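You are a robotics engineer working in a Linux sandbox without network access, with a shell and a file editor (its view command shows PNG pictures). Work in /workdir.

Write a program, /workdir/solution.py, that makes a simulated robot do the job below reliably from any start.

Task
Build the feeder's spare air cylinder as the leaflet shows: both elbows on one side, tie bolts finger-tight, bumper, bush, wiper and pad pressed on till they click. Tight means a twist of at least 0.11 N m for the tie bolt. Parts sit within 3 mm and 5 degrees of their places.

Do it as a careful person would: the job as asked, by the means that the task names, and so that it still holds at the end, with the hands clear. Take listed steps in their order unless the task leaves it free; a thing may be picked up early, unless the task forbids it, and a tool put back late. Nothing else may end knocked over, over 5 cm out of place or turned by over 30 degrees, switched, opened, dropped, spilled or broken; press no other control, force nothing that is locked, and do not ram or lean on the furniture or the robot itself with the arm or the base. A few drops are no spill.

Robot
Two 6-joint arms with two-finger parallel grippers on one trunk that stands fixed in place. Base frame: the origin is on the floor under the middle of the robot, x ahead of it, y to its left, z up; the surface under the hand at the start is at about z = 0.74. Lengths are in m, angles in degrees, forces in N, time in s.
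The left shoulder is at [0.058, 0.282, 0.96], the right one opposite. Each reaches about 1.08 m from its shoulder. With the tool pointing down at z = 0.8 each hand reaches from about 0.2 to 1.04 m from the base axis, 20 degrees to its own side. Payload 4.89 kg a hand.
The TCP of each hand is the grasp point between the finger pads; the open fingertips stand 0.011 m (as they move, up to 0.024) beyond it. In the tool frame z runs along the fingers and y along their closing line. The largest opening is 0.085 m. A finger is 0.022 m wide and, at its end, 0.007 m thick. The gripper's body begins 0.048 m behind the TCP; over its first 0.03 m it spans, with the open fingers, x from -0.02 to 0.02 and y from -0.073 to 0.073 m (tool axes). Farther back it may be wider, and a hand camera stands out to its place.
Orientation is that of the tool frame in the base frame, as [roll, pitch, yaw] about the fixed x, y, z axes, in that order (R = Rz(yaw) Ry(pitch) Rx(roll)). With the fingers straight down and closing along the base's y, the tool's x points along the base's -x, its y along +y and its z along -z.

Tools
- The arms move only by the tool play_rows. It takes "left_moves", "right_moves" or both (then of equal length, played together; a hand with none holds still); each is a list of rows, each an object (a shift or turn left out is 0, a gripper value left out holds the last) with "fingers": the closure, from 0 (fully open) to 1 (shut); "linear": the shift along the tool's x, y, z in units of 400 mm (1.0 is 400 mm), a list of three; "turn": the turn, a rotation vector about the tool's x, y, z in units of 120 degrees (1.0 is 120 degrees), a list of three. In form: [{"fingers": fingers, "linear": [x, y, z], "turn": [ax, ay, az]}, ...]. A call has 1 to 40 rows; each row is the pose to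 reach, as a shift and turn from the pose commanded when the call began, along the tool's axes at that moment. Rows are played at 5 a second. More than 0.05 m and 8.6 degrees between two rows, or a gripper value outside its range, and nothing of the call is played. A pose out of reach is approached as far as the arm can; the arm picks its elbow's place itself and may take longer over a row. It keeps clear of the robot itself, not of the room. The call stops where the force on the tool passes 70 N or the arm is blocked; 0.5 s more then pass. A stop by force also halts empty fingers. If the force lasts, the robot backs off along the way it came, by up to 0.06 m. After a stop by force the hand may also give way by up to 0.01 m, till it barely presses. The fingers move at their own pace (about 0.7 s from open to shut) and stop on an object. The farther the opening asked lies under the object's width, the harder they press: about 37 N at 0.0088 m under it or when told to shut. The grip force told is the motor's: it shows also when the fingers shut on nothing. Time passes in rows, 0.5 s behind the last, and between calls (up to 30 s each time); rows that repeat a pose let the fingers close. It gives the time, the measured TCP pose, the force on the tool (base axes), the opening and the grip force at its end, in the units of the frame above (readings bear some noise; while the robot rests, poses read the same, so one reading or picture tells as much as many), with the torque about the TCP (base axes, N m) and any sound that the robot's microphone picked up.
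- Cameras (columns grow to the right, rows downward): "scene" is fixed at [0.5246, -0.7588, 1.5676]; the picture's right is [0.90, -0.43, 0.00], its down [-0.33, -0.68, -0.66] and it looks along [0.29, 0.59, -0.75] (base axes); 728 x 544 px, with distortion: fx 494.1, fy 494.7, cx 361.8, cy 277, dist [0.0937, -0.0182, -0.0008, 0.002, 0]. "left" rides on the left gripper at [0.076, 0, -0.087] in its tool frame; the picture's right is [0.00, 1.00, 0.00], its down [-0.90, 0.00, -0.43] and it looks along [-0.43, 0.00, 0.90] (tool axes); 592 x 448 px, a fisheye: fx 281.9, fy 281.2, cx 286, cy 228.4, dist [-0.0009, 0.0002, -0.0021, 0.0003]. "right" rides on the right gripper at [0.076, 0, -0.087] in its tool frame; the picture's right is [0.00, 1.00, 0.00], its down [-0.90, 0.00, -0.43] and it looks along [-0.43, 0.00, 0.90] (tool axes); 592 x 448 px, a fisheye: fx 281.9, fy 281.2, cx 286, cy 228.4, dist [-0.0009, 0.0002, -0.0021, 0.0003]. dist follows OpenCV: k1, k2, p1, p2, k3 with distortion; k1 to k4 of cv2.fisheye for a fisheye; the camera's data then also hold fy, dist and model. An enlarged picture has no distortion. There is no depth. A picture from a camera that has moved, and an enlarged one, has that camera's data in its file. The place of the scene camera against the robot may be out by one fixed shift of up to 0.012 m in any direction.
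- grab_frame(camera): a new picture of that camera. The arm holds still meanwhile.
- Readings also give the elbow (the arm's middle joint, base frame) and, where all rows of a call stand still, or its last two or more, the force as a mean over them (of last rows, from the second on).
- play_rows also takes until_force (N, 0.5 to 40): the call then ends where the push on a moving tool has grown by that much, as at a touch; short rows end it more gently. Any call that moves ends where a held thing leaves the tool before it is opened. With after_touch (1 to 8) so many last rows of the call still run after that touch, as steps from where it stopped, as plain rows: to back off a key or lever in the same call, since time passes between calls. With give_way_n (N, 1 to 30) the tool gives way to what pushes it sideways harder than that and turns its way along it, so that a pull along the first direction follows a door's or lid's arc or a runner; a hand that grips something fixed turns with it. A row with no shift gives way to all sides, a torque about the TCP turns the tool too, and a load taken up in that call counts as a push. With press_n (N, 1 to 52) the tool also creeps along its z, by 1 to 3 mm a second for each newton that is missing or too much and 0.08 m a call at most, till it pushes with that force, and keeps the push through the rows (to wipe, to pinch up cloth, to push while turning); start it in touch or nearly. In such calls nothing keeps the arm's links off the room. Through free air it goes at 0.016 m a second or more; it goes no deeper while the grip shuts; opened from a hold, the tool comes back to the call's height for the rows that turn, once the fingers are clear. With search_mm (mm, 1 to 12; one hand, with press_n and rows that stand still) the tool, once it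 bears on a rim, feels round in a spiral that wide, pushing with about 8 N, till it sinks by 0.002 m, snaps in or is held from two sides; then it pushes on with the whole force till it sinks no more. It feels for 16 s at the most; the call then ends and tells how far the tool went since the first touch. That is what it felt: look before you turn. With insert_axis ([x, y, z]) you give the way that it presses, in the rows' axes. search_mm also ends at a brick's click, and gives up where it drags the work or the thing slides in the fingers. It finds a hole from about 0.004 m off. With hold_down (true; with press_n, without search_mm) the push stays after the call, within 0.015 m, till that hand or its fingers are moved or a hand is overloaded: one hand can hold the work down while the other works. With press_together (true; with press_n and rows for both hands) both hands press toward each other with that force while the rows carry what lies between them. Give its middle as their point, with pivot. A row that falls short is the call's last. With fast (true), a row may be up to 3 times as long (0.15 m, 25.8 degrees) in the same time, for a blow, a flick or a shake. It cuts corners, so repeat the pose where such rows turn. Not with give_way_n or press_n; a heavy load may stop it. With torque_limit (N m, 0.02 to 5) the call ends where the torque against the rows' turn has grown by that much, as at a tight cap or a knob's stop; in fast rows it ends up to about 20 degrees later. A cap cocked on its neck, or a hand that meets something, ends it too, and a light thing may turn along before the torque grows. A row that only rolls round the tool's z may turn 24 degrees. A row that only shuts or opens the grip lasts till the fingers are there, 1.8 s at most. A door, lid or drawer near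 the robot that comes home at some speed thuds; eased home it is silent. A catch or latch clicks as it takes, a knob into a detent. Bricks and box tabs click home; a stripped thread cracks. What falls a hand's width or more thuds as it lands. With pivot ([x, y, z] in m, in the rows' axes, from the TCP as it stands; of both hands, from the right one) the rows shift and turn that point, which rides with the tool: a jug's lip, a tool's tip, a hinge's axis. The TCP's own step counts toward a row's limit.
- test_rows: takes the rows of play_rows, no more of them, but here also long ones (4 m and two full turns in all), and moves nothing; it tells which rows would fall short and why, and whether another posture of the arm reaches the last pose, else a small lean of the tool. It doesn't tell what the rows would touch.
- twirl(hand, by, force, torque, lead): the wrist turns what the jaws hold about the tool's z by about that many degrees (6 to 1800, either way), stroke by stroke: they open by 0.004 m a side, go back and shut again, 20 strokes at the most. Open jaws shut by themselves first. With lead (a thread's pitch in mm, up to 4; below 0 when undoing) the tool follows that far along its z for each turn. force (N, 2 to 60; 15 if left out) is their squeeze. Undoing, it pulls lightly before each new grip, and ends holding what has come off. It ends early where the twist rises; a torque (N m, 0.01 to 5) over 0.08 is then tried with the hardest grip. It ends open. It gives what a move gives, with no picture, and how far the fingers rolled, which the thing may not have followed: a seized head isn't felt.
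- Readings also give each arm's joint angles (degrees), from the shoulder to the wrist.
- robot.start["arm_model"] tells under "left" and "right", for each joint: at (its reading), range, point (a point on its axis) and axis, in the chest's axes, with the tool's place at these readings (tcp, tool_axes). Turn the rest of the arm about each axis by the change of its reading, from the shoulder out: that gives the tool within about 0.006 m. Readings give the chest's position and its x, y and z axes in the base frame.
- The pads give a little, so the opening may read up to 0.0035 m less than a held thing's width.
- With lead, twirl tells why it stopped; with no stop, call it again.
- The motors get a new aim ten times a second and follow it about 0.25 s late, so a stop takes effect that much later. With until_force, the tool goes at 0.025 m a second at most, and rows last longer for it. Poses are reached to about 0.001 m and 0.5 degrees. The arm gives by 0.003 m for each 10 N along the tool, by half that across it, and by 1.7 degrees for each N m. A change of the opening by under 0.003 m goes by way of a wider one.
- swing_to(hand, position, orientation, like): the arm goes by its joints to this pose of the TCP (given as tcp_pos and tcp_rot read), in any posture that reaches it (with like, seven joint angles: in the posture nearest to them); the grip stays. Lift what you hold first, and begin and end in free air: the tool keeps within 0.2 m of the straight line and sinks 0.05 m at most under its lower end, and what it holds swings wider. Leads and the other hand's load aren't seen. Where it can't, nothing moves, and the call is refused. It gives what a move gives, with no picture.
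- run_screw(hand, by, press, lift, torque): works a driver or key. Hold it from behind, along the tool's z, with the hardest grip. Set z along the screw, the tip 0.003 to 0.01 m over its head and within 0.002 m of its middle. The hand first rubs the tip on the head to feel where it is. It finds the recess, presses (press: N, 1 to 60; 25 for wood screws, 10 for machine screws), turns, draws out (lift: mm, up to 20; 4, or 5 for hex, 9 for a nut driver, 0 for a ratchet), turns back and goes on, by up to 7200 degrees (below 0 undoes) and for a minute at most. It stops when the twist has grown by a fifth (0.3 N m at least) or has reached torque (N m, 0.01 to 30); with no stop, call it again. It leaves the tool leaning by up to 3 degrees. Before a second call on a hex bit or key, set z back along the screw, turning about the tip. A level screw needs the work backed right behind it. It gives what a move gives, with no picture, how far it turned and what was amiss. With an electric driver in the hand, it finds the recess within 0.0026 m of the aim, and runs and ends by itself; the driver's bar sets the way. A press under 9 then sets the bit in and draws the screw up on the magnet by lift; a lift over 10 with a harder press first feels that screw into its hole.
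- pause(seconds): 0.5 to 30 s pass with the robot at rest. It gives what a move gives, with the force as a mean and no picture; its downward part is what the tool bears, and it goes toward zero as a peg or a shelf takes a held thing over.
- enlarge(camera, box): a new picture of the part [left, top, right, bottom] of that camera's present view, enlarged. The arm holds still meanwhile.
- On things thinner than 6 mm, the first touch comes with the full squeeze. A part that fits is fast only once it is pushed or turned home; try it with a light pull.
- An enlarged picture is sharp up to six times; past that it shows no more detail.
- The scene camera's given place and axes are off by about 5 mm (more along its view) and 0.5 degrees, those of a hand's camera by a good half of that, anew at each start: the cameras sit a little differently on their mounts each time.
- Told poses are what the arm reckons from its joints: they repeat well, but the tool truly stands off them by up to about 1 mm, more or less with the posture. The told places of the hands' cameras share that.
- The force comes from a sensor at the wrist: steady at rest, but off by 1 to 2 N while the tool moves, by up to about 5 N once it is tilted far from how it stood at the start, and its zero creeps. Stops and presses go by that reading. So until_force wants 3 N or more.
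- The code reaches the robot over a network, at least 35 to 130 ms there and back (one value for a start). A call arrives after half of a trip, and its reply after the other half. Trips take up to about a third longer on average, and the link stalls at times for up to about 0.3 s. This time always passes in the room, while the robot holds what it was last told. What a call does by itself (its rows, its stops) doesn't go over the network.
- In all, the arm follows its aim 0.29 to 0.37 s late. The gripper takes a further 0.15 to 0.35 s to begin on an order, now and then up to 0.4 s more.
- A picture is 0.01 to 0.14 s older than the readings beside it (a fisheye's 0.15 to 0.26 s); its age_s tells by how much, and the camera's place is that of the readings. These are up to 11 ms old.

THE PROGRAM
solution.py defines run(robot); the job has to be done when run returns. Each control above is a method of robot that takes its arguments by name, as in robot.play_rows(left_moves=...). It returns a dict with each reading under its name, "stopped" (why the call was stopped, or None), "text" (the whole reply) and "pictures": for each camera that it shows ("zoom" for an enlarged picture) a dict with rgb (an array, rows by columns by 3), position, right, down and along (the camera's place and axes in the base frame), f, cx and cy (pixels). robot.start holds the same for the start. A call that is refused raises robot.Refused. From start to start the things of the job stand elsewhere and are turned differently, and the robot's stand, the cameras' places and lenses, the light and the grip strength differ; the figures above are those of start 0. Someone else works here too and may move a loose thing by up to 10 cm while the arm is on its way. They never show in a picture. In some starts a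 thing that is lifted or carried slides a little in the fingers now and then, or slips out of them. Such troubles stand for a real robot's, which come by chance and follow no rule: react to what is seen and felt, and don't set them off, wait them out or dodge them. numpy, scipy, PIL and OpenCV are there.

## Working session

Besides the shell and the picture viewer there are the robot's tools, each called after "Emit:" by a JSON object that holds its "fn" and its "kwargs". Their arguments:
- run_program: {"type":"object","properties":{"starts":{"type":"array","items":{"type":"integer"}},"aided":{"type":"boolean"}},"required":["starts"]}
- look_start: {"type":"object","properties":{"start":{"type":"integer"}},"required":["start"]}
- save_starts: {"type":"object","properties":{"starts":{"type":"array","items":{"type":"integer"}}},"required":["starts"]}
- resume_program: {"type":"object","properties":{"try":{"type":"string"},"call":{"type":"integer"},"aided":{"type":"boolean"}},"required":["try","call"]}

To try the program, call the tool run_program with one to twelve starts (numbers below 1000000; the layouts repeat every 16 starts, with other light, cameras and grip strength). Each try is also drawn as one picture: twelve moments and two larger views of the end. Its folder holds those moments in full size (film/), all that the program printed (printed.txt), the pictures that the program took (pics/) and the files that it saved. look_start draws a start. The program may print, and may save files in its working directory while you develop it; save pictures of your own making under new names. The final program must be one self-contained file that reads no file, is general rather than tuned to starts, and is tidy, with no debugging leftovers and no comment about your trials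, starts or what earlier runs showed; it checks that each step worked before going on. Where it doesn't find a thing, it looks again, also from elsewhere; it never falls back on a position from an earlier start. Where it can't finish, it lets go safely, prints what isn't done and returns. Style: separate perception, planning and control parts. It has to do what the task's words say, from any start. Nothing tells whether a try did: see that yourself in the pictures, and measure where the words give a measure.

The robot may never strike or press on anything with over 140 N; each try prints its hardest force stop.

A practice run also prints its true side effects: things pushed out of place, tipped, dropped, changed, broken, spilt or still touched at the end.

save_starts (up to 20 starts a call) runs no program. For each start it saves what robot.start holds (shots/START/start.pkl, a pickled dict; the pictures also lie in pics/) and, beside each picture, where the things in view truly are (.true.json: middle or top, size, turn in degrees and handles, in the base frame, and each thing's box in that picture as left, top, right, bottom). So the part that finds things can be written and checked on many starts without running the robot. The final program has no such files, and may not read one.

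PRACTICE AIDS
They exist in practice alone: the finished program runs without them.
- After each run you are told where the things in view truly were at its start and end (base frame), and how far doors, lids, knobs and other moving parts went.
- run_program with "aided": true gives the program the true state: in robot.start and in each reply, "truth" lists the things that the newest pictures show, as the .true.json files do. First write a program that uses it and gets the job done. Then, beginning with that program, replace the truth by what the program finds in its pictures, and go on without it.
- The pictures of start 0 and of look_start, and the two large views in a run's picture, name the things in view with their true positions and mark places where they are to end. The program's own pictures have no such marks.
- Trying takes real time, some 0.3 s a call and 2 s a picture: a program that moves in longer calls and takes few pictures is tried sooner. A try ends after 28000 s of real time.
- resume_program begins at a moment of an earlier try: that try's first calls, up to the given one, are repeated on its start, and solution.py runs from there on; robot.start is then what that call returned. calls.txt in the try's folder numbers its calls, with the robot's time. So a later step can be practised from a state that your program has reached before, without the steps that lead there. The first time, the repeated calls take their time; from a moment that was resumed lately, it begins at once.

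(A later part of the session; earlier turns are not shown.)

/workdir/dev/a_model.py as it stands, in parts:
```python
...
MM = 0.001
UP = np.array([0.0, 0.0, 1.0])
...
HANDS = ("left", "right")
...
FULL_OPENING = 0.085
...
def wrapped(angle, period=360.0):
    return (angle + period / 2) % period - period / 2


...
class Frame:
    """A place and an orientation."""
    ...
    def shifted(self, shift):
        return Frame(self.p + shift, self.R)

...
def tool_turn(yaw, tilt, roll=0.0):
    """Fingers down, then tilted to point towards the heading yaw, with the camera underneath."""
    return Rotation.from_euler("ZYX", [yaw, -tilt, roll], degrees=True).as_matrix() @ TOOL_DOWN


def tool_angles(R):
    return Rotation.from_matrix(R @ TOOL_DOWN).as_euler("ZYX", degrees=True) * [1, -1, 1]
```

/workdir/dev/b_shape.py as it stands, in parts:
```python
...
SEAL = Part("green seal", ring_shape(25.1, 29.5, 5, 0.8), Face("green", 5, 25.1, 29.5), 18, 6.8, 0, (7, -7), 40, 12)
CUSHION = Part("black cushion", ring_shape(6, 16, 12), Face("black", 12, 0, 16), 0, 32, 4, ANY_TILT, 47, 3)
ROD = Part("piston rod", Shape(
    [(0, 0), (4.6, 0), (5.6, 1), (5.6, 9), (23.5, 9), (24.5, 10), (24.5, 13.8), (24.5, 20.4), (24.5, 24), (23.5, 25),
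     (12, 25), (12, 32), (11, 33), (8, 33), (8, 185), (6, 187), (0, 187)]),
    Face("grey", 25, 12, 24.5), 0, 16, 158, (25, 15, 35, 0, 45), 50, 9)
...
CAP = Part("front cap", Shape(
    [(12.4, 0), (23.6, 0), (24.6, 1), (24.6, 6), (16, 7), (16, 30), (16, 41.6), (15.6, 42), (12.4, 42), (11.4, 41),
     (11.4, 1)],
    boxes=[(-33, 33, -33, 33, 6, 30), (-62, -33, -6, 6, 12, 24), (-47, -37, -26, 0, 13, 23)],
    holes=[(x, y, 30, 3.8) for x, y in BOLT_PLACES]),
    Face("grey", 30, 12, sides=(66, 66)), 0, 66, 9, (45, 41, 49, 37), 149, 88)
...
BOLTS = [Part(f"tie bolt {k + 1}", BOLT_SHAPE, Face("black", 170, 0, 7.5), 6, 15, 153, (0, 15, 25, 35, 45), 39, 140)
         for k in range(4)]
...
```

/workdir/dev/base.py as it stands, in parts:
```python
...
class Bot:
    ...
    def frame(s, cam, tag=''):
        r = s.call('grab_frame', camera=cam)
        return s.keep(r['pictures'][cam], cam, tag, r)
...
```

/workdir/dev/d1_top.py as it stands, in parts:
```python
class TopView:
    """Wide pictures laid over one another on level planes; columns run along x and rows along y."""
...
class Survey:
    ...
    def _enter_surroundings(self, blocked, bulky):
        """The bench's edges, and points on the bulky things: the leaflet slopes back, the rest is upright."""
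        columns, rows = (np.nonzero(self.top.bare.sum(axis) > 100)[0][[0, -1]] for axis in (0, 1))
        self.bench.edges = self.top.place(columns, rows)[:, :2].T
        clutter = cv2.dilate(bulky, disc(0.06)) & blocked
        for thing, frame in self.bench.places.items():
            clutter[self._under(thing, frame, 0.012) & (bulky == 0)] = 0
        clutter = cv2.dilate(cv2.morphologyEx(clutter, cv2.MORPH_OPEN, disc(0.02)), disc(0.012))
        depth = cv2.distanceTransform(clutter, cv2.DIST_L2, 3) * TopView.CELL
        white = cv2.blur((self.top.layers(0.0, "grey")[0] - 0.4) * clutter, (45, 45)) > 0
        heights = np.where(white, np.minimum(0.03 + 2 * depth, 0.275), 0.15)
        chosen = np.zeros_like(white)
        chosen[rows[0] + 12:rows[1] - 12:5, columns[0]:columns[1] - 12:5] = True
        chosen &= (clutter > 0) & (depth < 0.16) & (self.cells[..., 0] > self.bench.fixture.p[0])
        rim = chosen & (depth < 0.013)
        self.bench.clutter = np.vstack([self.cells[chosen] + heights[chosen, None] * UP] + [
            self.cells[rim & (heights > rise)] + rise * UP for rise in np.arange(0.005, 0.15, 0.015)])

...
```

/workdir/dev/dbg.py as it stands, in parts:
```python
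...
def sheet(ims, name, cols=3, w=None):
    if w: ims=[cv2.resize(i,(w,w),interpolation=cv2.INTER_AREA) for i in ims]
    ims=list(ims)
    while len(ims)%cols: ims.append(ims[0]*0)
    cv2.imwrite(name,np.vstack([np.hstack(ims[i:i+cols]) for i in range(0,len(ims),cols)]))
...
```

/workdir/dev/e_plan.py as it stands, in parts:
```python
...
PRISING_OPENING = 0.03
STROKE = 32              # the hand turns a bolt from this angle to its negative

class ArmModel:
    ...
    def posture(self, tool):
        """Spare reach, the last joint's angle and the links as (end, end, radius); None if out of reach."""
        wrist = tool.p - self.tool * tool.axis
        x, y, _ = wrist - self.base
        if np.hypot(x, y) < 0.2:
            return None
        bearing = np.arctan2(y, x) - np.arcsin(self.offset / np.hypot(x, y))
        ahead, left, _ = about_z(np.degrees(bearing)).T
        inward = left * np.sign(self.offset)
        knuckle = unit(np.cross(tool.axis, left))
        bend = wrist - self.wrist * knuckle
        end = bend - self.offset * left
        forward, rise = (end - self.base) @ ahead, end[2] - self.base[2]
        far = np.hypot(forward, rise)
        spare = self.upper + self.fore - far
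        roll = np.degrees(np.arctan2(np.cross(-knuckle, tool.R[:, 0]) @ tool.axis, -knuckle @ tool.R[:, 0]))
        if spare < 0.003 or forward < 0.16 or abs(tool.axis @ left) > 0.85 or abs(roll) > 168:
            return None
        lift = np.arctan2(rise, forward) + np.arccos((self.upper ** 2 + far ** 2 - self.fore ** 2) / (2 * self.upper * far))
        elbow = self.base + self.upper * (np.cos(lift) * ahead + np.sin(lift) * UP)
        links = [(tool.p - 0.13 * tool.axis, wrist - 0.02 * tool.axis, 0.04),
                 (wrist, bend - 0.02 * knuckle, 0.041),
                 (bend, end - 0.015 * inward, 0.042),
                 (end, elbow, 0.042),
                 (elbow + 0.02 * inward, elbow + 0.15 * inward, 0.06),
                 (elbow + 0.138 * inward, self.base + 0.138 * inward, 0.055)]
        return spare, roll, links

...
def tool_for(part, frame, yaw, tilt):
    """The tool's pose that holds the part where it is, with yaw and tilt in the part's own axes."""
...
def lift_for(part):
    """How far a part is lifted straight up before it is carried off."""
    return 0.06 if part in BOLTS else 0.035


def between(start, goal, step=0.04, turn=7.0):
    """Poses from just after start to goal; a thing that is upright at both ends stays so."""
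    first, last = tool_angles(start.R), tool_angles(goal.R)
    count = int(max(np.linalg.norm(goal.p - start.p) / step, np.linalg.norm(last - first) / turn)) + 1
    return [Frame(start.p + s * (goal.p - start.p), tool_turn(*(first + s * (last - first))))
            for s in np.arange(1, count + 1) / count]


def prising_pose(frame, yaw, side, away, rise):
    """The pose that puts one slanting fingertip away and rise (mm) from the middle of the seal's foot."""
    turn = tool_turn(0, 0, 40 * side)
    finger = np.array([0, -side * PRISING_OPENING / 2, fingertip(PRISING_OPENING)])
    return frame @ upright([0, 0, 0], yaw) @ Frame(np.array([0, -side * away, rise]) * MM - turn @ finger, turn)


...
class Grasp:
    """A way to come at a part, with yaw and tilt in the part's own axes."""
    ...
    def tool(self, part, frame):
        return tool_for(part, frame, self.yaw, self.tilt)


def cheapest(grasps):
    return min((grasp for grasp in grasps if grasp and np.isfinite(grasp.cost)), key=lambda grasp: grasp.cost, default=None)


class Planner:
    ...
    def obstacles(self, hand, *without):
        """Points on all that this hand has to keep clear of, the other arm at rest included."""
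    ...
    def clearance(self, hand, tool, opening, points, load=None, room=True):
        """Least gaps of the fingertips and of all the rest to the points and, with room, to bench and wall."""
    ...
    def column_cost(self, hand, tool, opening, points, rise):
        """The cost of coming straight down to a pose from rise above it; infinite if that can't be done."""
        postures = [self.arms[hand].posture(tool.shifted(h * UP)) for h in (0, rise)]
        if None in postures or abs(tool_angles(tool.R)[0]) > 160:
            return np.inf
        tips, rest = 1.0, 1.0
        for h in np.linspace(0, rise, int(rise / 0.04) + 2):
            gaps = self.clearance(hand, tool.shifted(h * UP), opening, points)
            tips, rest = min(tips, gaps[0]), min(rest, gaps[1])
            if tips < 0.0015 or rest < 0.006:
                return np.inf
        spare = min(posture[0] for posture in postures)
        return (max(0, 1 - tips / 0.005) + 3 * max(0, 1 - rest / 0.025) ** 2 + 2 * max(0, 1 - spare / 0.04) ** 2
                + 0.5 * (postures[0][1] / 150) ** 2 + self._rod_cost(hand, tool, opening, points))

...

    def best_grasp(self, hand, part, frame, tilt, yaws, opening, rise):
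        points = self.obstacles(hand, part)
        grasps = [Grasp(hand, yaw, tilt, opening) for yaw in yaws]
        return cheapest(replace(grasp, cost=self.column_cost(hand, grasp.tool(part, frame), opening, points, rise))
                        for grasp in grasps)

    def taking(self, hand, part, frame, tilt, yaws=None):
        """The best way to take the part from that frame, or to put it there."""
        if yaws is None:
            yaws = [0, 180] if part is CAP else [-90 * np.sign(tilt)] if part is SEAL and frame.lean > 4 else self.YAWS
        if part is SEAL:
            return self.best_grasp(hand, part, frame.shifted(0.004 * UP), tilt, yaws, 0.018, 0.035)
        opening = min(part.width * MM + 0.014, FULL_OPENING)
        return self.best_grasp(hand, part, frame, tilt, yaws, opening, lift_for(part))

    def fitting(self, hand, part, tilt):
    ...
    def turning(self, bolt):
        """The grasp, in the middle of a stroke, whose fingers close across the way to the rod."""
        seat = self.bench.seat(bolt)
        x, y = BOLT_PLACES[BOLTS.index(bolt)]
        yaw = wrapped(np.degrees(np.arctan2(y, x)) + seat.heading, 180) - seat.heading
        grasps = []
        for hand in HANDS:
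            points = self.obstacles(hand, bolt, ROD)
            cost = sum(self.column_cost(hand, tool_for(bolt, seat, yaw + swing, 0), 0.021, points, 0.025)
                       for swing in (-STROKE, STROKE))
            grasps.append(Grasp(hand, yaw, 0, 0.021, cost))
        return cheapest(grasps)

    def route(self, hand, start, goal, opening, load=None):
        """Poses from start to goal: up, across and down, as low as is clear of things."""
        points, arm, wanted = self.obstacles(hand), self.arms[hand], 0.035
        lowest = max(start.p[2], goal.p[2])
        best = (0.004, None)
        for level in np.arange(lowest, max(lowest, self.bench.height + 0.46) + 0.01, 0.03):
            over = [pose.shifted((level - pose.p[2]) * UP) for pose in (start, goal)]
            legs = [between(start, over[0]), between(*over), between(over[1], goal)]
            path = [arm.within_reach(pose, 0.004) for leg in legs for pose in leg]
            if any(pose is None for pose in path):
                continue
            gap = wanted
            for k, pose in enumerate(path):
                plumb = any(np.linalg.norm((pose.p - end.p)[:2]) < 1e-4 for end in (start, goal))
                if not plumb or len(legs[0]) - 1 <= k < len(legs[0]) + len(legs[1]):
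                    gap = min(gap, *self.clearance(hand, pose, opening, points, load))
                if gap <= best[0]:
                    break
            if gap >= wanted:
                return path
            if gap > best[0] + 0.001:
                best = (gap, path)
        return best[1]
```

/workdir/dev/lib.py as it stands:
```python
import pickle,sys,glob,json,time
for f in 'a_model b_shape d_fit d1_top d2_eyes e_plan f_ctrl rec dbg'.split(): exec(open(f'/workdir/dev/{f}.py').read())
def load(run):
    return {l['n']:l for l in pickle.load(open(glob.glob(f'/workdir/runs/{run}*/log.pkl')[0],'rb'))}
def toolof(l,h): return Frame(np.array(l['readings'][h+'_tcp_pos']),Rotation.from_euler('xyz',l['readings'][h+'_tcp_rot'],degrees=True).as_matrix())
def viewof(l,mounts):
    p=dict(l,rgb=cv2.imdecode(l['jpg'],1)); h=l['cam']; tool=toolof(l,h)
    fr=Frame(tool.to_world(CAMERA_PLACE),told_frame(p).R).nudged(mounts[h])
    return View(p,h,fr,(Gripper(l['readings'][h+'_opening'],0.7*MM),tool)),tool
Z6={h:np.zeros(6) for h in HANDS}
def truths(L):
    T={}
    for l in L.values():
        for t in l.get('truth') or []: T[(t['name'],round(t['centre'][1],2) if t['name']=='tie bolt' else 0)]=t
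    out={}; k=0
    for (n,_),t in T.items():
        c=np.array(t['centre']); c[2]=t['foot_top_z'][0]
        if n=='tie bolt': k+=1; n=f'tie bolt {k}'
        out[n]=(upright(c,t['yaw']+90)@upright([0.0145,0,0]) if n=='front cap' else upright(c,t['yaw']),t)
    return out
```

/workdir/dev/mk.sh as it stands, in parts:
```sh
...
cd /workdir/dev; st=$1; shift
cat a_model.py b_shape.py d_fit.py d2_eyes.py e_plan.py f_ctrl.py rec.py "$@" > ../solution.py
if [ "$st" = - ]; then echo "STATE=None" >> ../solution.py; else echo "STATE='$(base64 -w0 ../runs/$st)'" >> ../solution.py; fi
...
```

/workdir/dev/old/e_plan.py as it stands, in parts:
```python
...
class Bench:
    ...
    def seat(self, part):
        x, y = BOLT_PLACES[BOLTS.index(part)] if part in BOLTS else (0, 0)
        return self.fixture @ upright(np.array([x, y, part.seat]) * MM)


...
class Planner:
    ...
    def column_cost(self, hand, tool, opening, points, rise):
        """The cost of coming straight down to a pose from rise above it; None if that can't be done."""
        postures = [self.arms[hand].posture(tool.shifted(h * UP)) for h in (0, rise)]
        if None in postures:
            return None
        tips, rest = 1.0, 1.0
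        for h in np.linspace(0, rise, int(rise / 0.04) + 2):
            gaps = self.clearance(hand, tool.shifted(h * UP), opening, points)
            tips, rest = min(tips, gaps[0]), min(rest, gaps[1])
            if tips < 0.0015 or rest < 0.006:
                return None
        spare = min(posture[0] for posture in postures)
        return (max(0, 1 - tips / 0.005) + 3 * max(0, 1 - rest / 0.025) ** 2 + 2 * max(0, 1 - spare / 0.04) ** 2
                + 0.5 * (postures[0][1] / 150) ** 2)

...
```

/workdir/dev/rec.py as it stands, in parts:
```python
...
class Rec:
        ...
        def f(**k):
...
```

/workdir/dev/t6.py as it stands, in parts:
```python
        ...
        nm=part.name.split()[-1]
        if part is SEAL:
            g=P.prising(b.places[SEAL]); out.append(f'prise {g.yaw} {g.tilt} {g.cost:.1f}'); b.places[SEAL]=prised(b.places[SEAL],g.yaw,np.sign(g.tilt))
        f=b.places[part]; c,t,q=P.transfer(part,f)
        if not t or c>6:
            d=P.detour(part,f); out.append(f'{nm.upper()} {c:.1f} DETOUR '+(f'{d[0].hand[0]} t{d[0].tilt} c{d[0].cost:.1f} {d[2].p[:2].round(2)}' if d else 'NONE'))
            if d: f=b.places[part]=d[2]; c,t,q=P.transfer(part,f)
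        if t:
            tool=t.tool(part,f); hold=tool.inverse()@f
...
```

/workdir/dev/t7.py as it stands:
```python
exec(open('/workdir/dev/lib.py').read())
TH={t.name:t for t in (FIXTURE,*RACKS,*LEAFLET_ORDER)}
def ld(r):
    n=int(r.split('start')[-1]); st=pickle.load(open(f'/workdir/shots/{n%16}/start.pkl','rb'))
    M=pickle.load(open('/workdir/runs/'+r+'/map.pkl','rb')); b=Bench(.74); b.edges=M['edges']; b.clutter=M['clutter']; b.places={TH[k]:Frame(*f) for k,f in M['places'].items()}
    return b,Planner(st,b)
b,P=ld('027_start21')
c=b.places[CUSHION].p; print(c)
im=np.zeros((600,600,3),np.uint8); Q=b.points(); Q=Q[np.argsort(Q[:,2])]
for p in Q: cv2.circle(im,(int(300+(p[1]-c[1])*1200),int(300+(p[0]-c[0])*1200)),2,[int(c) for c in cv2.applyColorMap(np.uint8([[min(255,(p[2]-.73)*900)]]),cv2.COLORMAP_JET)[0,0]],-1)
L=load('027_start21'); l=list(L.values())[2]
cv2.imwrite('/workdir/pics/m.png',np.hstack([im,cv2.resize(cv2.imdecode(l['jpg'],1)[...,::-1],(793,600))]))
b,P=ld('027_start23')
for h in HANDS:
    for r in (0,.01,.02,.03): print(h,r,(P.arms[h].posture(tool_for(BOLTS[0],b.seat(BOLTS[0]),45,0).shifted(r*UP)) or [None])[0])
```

View /workdir/pics/m.png

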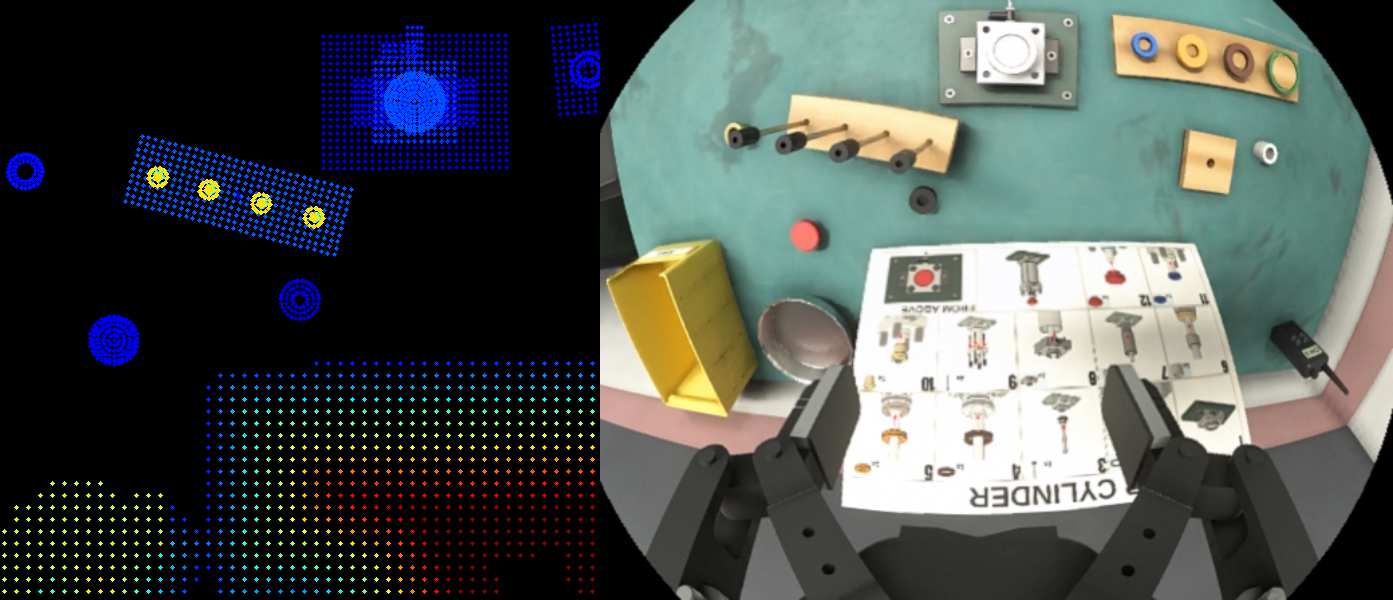

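```bash
cd /workdir/dev && sed -i '/^b,P=ld/,$d' t7.py && cat > t8.py <<'E'
exec(open('/workdir/dev/t7.py').read())
b,P=ld('027_start21'); f=b.places[CUSHION]
for h in HANDS:
  pts=P.obstacles(h,CUSHION)
  for tilt in (0,15,-15,-30):
    print(h,tilt,[(int(y),int(1000*min(P.clearance(h,tool_for(CUSHION,f,y,tilt).shifted(r*UP),.046,pts)[1] for r in (0,.035)))) for y in range(-150,151,15)])
E
python3 t8.py
```

```text
left 0 [(-150, 0), (-135, 0), (-120, 0), (-105, 0), (-90, 0), (-75, 0), (-60, 0), (-45, 0), (-30, 0), (-15, 0), (0, 0), (15, 0), (30, 0), (45, 0), (60, 0), (75, 0), (90, 0), (105, 0), (120, 0), (135, 0), (150, -1000)]
left 15 [(-150, -1000), (-135, -1000), (-120, 0), (-105, 0), (-90, 0), (-75, 0), (-60, -1), (-45, -11), (-30, -20), (-15, -26), (0, -25), (15, -18), (30, -9), (45, -4), (60, 0), (75, -1000), (90, -1000), (105, -1000), (120, -1000), (135, -1000), (150, -1000)]
left -15 [(-150, -9), (-135, -4), (-120, 0), (-105, -1000), (-90, -1000), (-75, -1000), (-60, -1000), (-45, -1000), (-30, -1000), (-15, -1000), (0, -1000), (15, -1000), (30, -1000), (45, -1000), (60, 0), (75, 0), (90, 0), (105, 0), (120, -1), (135, -11), (150, -1000)]
left -30 [(-150, -43), (-135, -25), (-120, -8), (-105, -1000), (-90, -1000), (-75, -1000), (-60, -1000), (-45, -1000), (-30, -1000), (-15, -1000), (0, -1000), (15, -1000), (30, -1000), (45, -1000), (60, 0), (75, 0), (90, 0), (105, 0), (120, 0), (135, -13), (150, -1000)]
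right 0 [(-150, 0), (-135, 0), (-120, 0), (-105, 0), (-90, 0), (-75, 0), (-60, 0), (-45, 0), (-30, 0), (-15, 0), (0, 0), (15, 0), (30, 0), (45, 0), (60, 0), (75, 0), (90, 0), (105, 0), (120, 0), (135, 0), (150, 4)]
right 15 [(-150, -1000), (-135, -1000), (-120, -1000), (-105, 0), (-90, 0), (-75, 0), (-60, -1), (-45, -11), (-30, -20), (-15, -26), (0, -25), (15, -18), (30, -9), (45, -4), (60, 0), (75, 0), (90, 0), (105, 0), (120, 0), (135, 2), (150, 0)]
right -15 [(-150, -9), (-135, -4), (-120, 0), (-105, 0), (-90, 0), (-75, 0), (-60, 0), (-45, 2), (-30, 0), (-15, -1000), (0, -1000), (15, -1000), (30, -1000), (45, -1000), (60, -1000), (75, 0), (90, 0), (105, 0), (120, -1), (135, -11), (150, -20)]
right -30 [(-150, -43), (-135, -25), (-120, -8), (-105, -3), (-90, 0), (-75, 0), (-60, 0), (-45, -1000), (-30, -1000), (-15, -1000), (0, -1000), (15, -1000), (30, -1000), (45, -1000), (60, -1000), (75, -1000), (90, -1000), (105, 0), (120, 0), (135, -13), (150, -30)]
```

```bash
cd /workdir && python3 - <<'E'
import json
for s in range(16):
    th={}
    for c in ('scene','left','right'):
        for t in json.load(open(f'shots/{s}/pics/000_{c}.true.json'))['things']: th[t['name']]=t
    print(s,[(k,t['centre'],t['yaw'],t['size']) for k,t in th.items() if 'leaf' in k or 'fix' in k])
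E
```

```text
0 []
1 []
2 []
3 []
4 []
5 []
6 []
7 []
8 []
9 []
10 []
11 []
12 []
13 []
14 []
15 []
```

```bash
cd /workdir/dev && python3 - <<'E'
exec(open('/workdir/dev/lib.py').read())
ims=[]
for r in sorted(glob.glob('/workdir/runs/027_*')):
    l=list(load(r.split('/')[-1]).values())[2]; ims.append(cv2.resize(cv2.imdecode(l['jpg'],1)[...,::-1],(370,280),interpolation=cv2.INTER_AREA))
sheet(ims,'/workdir/pics/m.png',4)
E
```

```text
(no output)
```

View /workdir/pics/m.png

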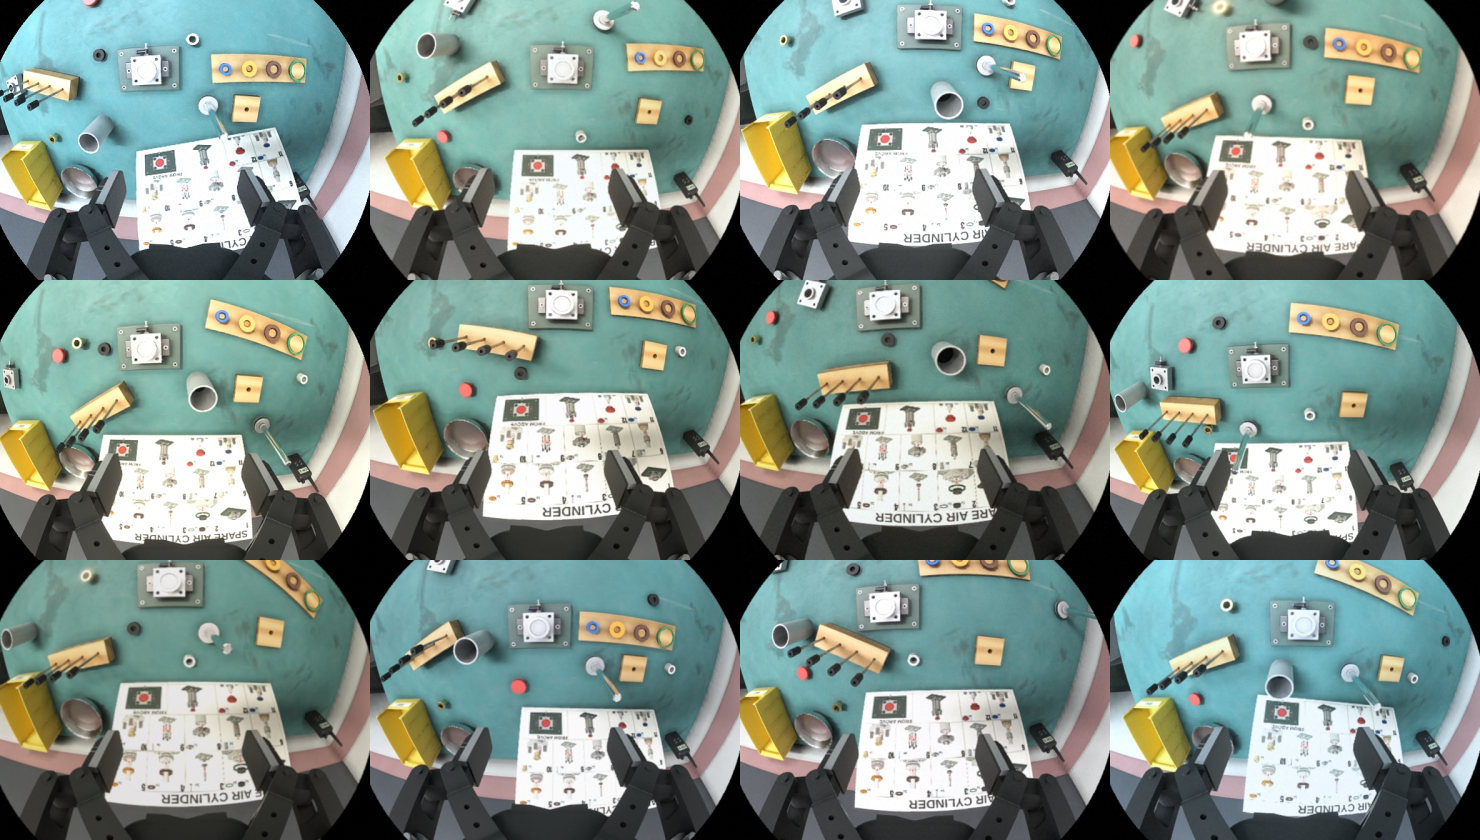

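```bash
cd /workdir/dev && python3 - <<'E'
s=open('d1_top.py').read()
s=s.replace("np.minimum(0.03 + 2 * depth, 0.275), 0.15)","np.minimum(0.008 + 2 * TopView.CELL * np.cumsum(clutter, axis=1), 0.275), 0.15)")
s=s.replace("np.arange(0.005, 0.15, 0.015)","np.arange(0.005, 0.275, 0.015)")
open('d1_top.py','w').write(s)
s=open('e_plan.py').read()
old=s[s.index("def between("):s.index("def prising_pose")]
s=s.replace(old,'')
s=s.replace('''        return None


def box_distances''','''        return None

    def angles(self, tool):
        """Yaw, tilt and roll, with the yaw counted on the side where the last joint has it."""
        angles, (x, y, _) = tool_angles(tool.R), tool.p - self.tool * tool.axis - self.base
        bearing = np.degrees(np.arctan2(y, x) - np.arcsin(self.offset / max(np.hypot(x, y), 0.2)))
        return np.r_[bearing + wrapped(angles[0] - bearing), angles[1:]]

    def between(self, start, goal, step=0.04, turn=7.0):
        """Poses from just after start to goal; a thing that is upright at both ends stays so."""
        first, last = self.angles(start), self.angles(goal)
        count = int(max(np.linalg.norm(goal.p - start.p) / step, np.linalg.norm(last - first) / turn)) + 1
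        return [Frame(start.p + s * (goal.p - start.p), tool_turn(*(first + s * (last - first))))
                for s in np.arange(1, count + 1) / count]


def box_distances''')
s=s.replace("[between(start, over[0]), between(*over), between(over[1], goal)]","[arm.between(start, over[0]), arm.between(*over), arm.between(over[1], goal)]")
s=s.replace("if None in postures or abs(tool_angles(tool.R)[0]) > 160:","if None in postures:")
old=s[s.index("    def best_grasp"):s.index("    def taking")]
s=s.replace(old,'''    def best_grasp(self, hand, part, frame, tilt, yaws, opening, rise):
        """The cheapest grasp with one of the yaws, or with any yaw if none are given."""
        def best_of(choices):
            return cheapest(Grasp(hand, yaw, tilt, opening, self.column_cost(
                hand, tool_for(part, frame, yaw, tilt), opening, points, rise)) for yaw in choices)

        points = self.obstacles(hand, part)
        best = best_of(yaws or self.YAWS)
        if not yaws and (best is None or best.cost > 1.5):
            best = cheapest([best, best_of(self.YAWS + 5), best_of(self.YAWS + 10)])
        return best

''')
s=s.replace('''        if yaws is None:
            yaws = [0, 180] if part is CAP else [-90 * np.sign(tilt)] if part is SEAL and frame.lean > 4 else self.YAWS
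        if part is SEAL:
            return self.best_grasp(hand, part, frame.shifted(0.004 * UP), tilt, yaws, 0.018, 0.035)
        opening = min(part.width * MM + 0.014, FULL_OPENING)
        return self.best_grasp(hand, part, frame, tilt, yaws, opening, lift_for(part))
''','''        if part is SEAL:
            high_side = [-90 * np.sign(tilt)] if frame.lean > 4 else yaws
            return self.best_grasp(hand, part, frame.shifted(0.004 * UP), tilt, high_side, 0.018, lift_for(part))
        if part is CAP:
            yaws = yaws or [0, 180]
        return self.best_grasp(hand, part, frame, tilt, yaws, part.width * MM + 0.014, lift_for(part))
''')
s=s.replace("STROKE = 32","STROKE = 30")
old=s[s.index("        grasps = []\n        for hand in HANDS:\n            points = self.obstacles(hand, bolt, ROD)"):s.index("    def route")]
s=s.replace(old,'''        grasps = []
        for hand in HANDS:
            points = self.obstacles(hand, bolt, ROD)
            for tilt in (0, 3):
                cost = sum(self.column_cost(hand, stroke_pose(bolt, seat, yaw, tilt, swing), 0.021, points, 0.005)
                           for swing in (-STROKE, STROKE))
                grasps.append(Grasp(hand, yaw, tilt, 0.021, cost + tilt))
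        return cheapest(grasps)

''')
s=s.replace('''def prising_pose''','''def stroke_pose(bolt, seat, yaw, tilt, swing):
    """The pose on the bolt's head, swung from the middle of a stroke."""
    return tool_for(bolt, seat.shifted(0.003 * UP), yaw + swing, tilt)


def prising_pose''')
open('e_plan.py','w').write(s)
E
(python3 t4.py 0 > /tmp/o0 2>&1 & python3 t4.py 1 > /tmp/o1 2>&1; wait); grep -c . /tmp/o0 /tmp/o1; grep MISS /tmp/o0 /tmp/o1
(python3 t6.py 0 > /tmp/o0 2>&1 & python3 t6.py 1 > /tmp/o1 2>&1; wait); cat /tmp/o0 /tmp/o1 | grep "NONE\|NOROUTE\|DETOUR\|^21\|^23\|rror"
```

```text
/tmp/o0:6
/tmp/o1:6
21 18 views [6, 6]; prise 45 -7 0.1; seal l7 0.5/0.0; CUSHION inf DETOUR NONE; rod l25 0.0/0.0; ring l45 0.0/0.2; bumper l45 0.0/0.3; tube l45 0.7/1.0; barrel r45 0.0/0.2; cap r45 0.3/0.3; 1 l0 0.1/1.1; 2 r0 0.0/1.1; 3 r0 0.0/1.2; 4 r0 0.0/1.2; turn r0.1 r0.1 l0.1 l0.1; bush r0 0.0/1.1; wiper l0 0.0/0.6; pad r0 0.0/0.0
23 11 views [6, 6]; prise 45 7 0.1; seal l7 0.0/0.0; cushion r0 0.0/0.0; rod r25 1.3/0.0; ring l45 0.0/0.2; bumper l45 0.0/0.3; tube l45 0.6/1.0; barrel r45 0.0/0.2; cap r45 0.3/0.3; 1 r15 0.1/2.7; 2 r15 0.0/0.4; 3 r35 0.0/1.2; 4 r15 0.0/1.2; turn r3.2 r0.1 r0.8 r0.2; bush r15 1.3/1.7; wiper l15 0.0/0.9; pad r0 0.0/0.9
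```

```bash
cd /workdir/dev && cat > t8.py <<'E'
exec(open('/workdir/dev/t7.py').read())
b,P=ld('027_start21'); f=b.places[CUSHION]
print([(b.places[x].p-f.p,b.places[x].lean) for x in BOLTS[:2]]); T=truths(load('027_start21')); print([(k,v[0].p-T['black cushion'][0].p) for k,v in T.items() if 'bolt' in k], T['leaflet'][1])
h='right'
pts=P.obstacles(h,CUSHION); A=b.clutter; B=pts[len(A):]
for tilt in (0,8,-8,-15):
    print(h,tilt,[(int(y),*[int(1000*min(P.clearance(h,tool_for(CUSHION,f,y,tilt).shifted(r*UP),.046,q)[1] for r in (0,.035))) for q in (A,B)]) for y in range(-180,180,10)])
E
python3 t8.py
```

```text
[(array([-0.07 ,  0.015,  0.006]), 1.2813503382773619), (array([-0.081, -0.029,  0.006]), 1.1997140860494484)]
[('tie bolt 1', array([-0.07 ,  0.014,  0.006])), ('tie bolt 2', array([-0.082, -0.029,  0.006])), ('tie bolt 3', array([-0.093, -0.073,  0.006])), ('tie bolt 4', array([-0.104, -0.116,  0.006])), ('bolt holder', array([-0.088, -0.049,  0.   ]))] {'name': 'leaflet', 'centre': [0.99, 0.107, 0.873], 'size': [0.42, 0.193, 0.265], 'yaw': -88.0, 'tilt': 0, 'foot_top_z': [0.74, 1.005]}
right 0 [(-180, 3, 6), (-170, -1000, -1000), (-160, -1000, -1000), (-150, 7, 0), (-140, 14, 0), (-130, 18, 0), (-120, 14, 0), (-110, 12, 0), (-100, 13, 0), (-90, 12, 0), (-80, 12, 0), (-70, 12, 0), (-60, 13, 0), (-50, 15, 0), (-40, 18, 2), (-30, 22, 0), (-20, 28, 0), (-10, 36, 0), (0, 41, 0), (10, 40, 0), (20, 33, 0), (30, 27, 0), (40, 21, 0), (50, 18, 0), (60, 14, 0), (70, 12, 0), (80, 13, 0), (90, 12, 0), (100, 12, 0), (110, 12, 0), (120, 13, 0), (130, 15, 0), (140, 14, 2), (150, 8, 4), (160, 3, 5), (170, 2, 7)]
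right 8 [(-180, 0, 18), (-170, -1000, -1000), (-160, -1000, -1000), (-150, 0, 1), (-140, 4, 0), (-130, 8, 0), (-120, 11, 0), (-110, 10, 0), (-100, 9, 0), (-90, 11, 0), (-80, 14, 0), (-70, 14, 0), (-60, 17, 0), (-50, 19, 0), (-40, 22, -2), (-30, 27, -5), (-20, 33, -6), (-10, 40, -7), (0, 43, -6), (10, 43, -5), (20, 37, -3), (30, 31, 0), (40, 25, 0), (50, 20, 0), (60, 17, 0), (70, 14, 0), (80, 13, 0), (90, 14, 0), (100, 11, 0), (110, 11, 0), (120, 9, 0), (130, 11, 0), (140, 4, 5), (150, 0, 13), (160, 0, 18), (170, 0, 19)]
right -8 [(-180, 20, -6), (-170, -1000, -1000), (-160, -1000, -1000), (-150, 21, 0), (-140, 25, 0), (-130, 20, 0), (-120, 17, 0), (-110, 14, 0), (-100, 13, 0), (-90, 14, 0), (-80, 11, 0), (-70, 11, 0), (-60, 9, 0), (-50, 11, 0), (-40, 14, 5), (-30, 20, 0), (-20, 25, 0), (-10, 27, 0), (0, 28, 0), (10, 28, 0), (20, 27, 0), (30, 24, 0), (40, 18, 0), (50, 13, 0), (60, 11, 0), (70, 10, 0), (80, 9, 0), (90, 11, 0), (100, 14, 0), (110, 14, 0), (120, 17, 0), (130, 19, 0), (140, 22, -2), (150, 23, -5), (160, 21, -6), (170, 20, -7)]
right -15 [(-180, 36, -25), (-170, -1000, -1000), (-160, -1000, -1000), (-150, 34, -9), (-140, 28, -6), (-130, 22, -1), (-120, 18, 0), (-110, 16, 0), (-100, 14, 0), (-90, 12, 0), (-80, 9, 0), (-70, 7, 0), (-60, 7, 0), (-50, 8, 2), (-40, 10, 6), (-30, 15, 0), (-20, -1000, -1000), (-10, -1000, -1000), (0, -1000, -1000), (10, -1000, -1000), (20, -1000, -1000), (30, -1000, -1000), (40, -1000, -1000), (50, -1000, -1000), (60, -1000, -1000), (70, -1000, -1000), (80, 8, 0), (90, 10, 0), (100, 13, 0), (110, 16, 0), (120, 18, -1), (130, 22, -8), (140, 25, -14), (150, 30, -20), (160, 36, -24), (170, 35, -26)]
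```

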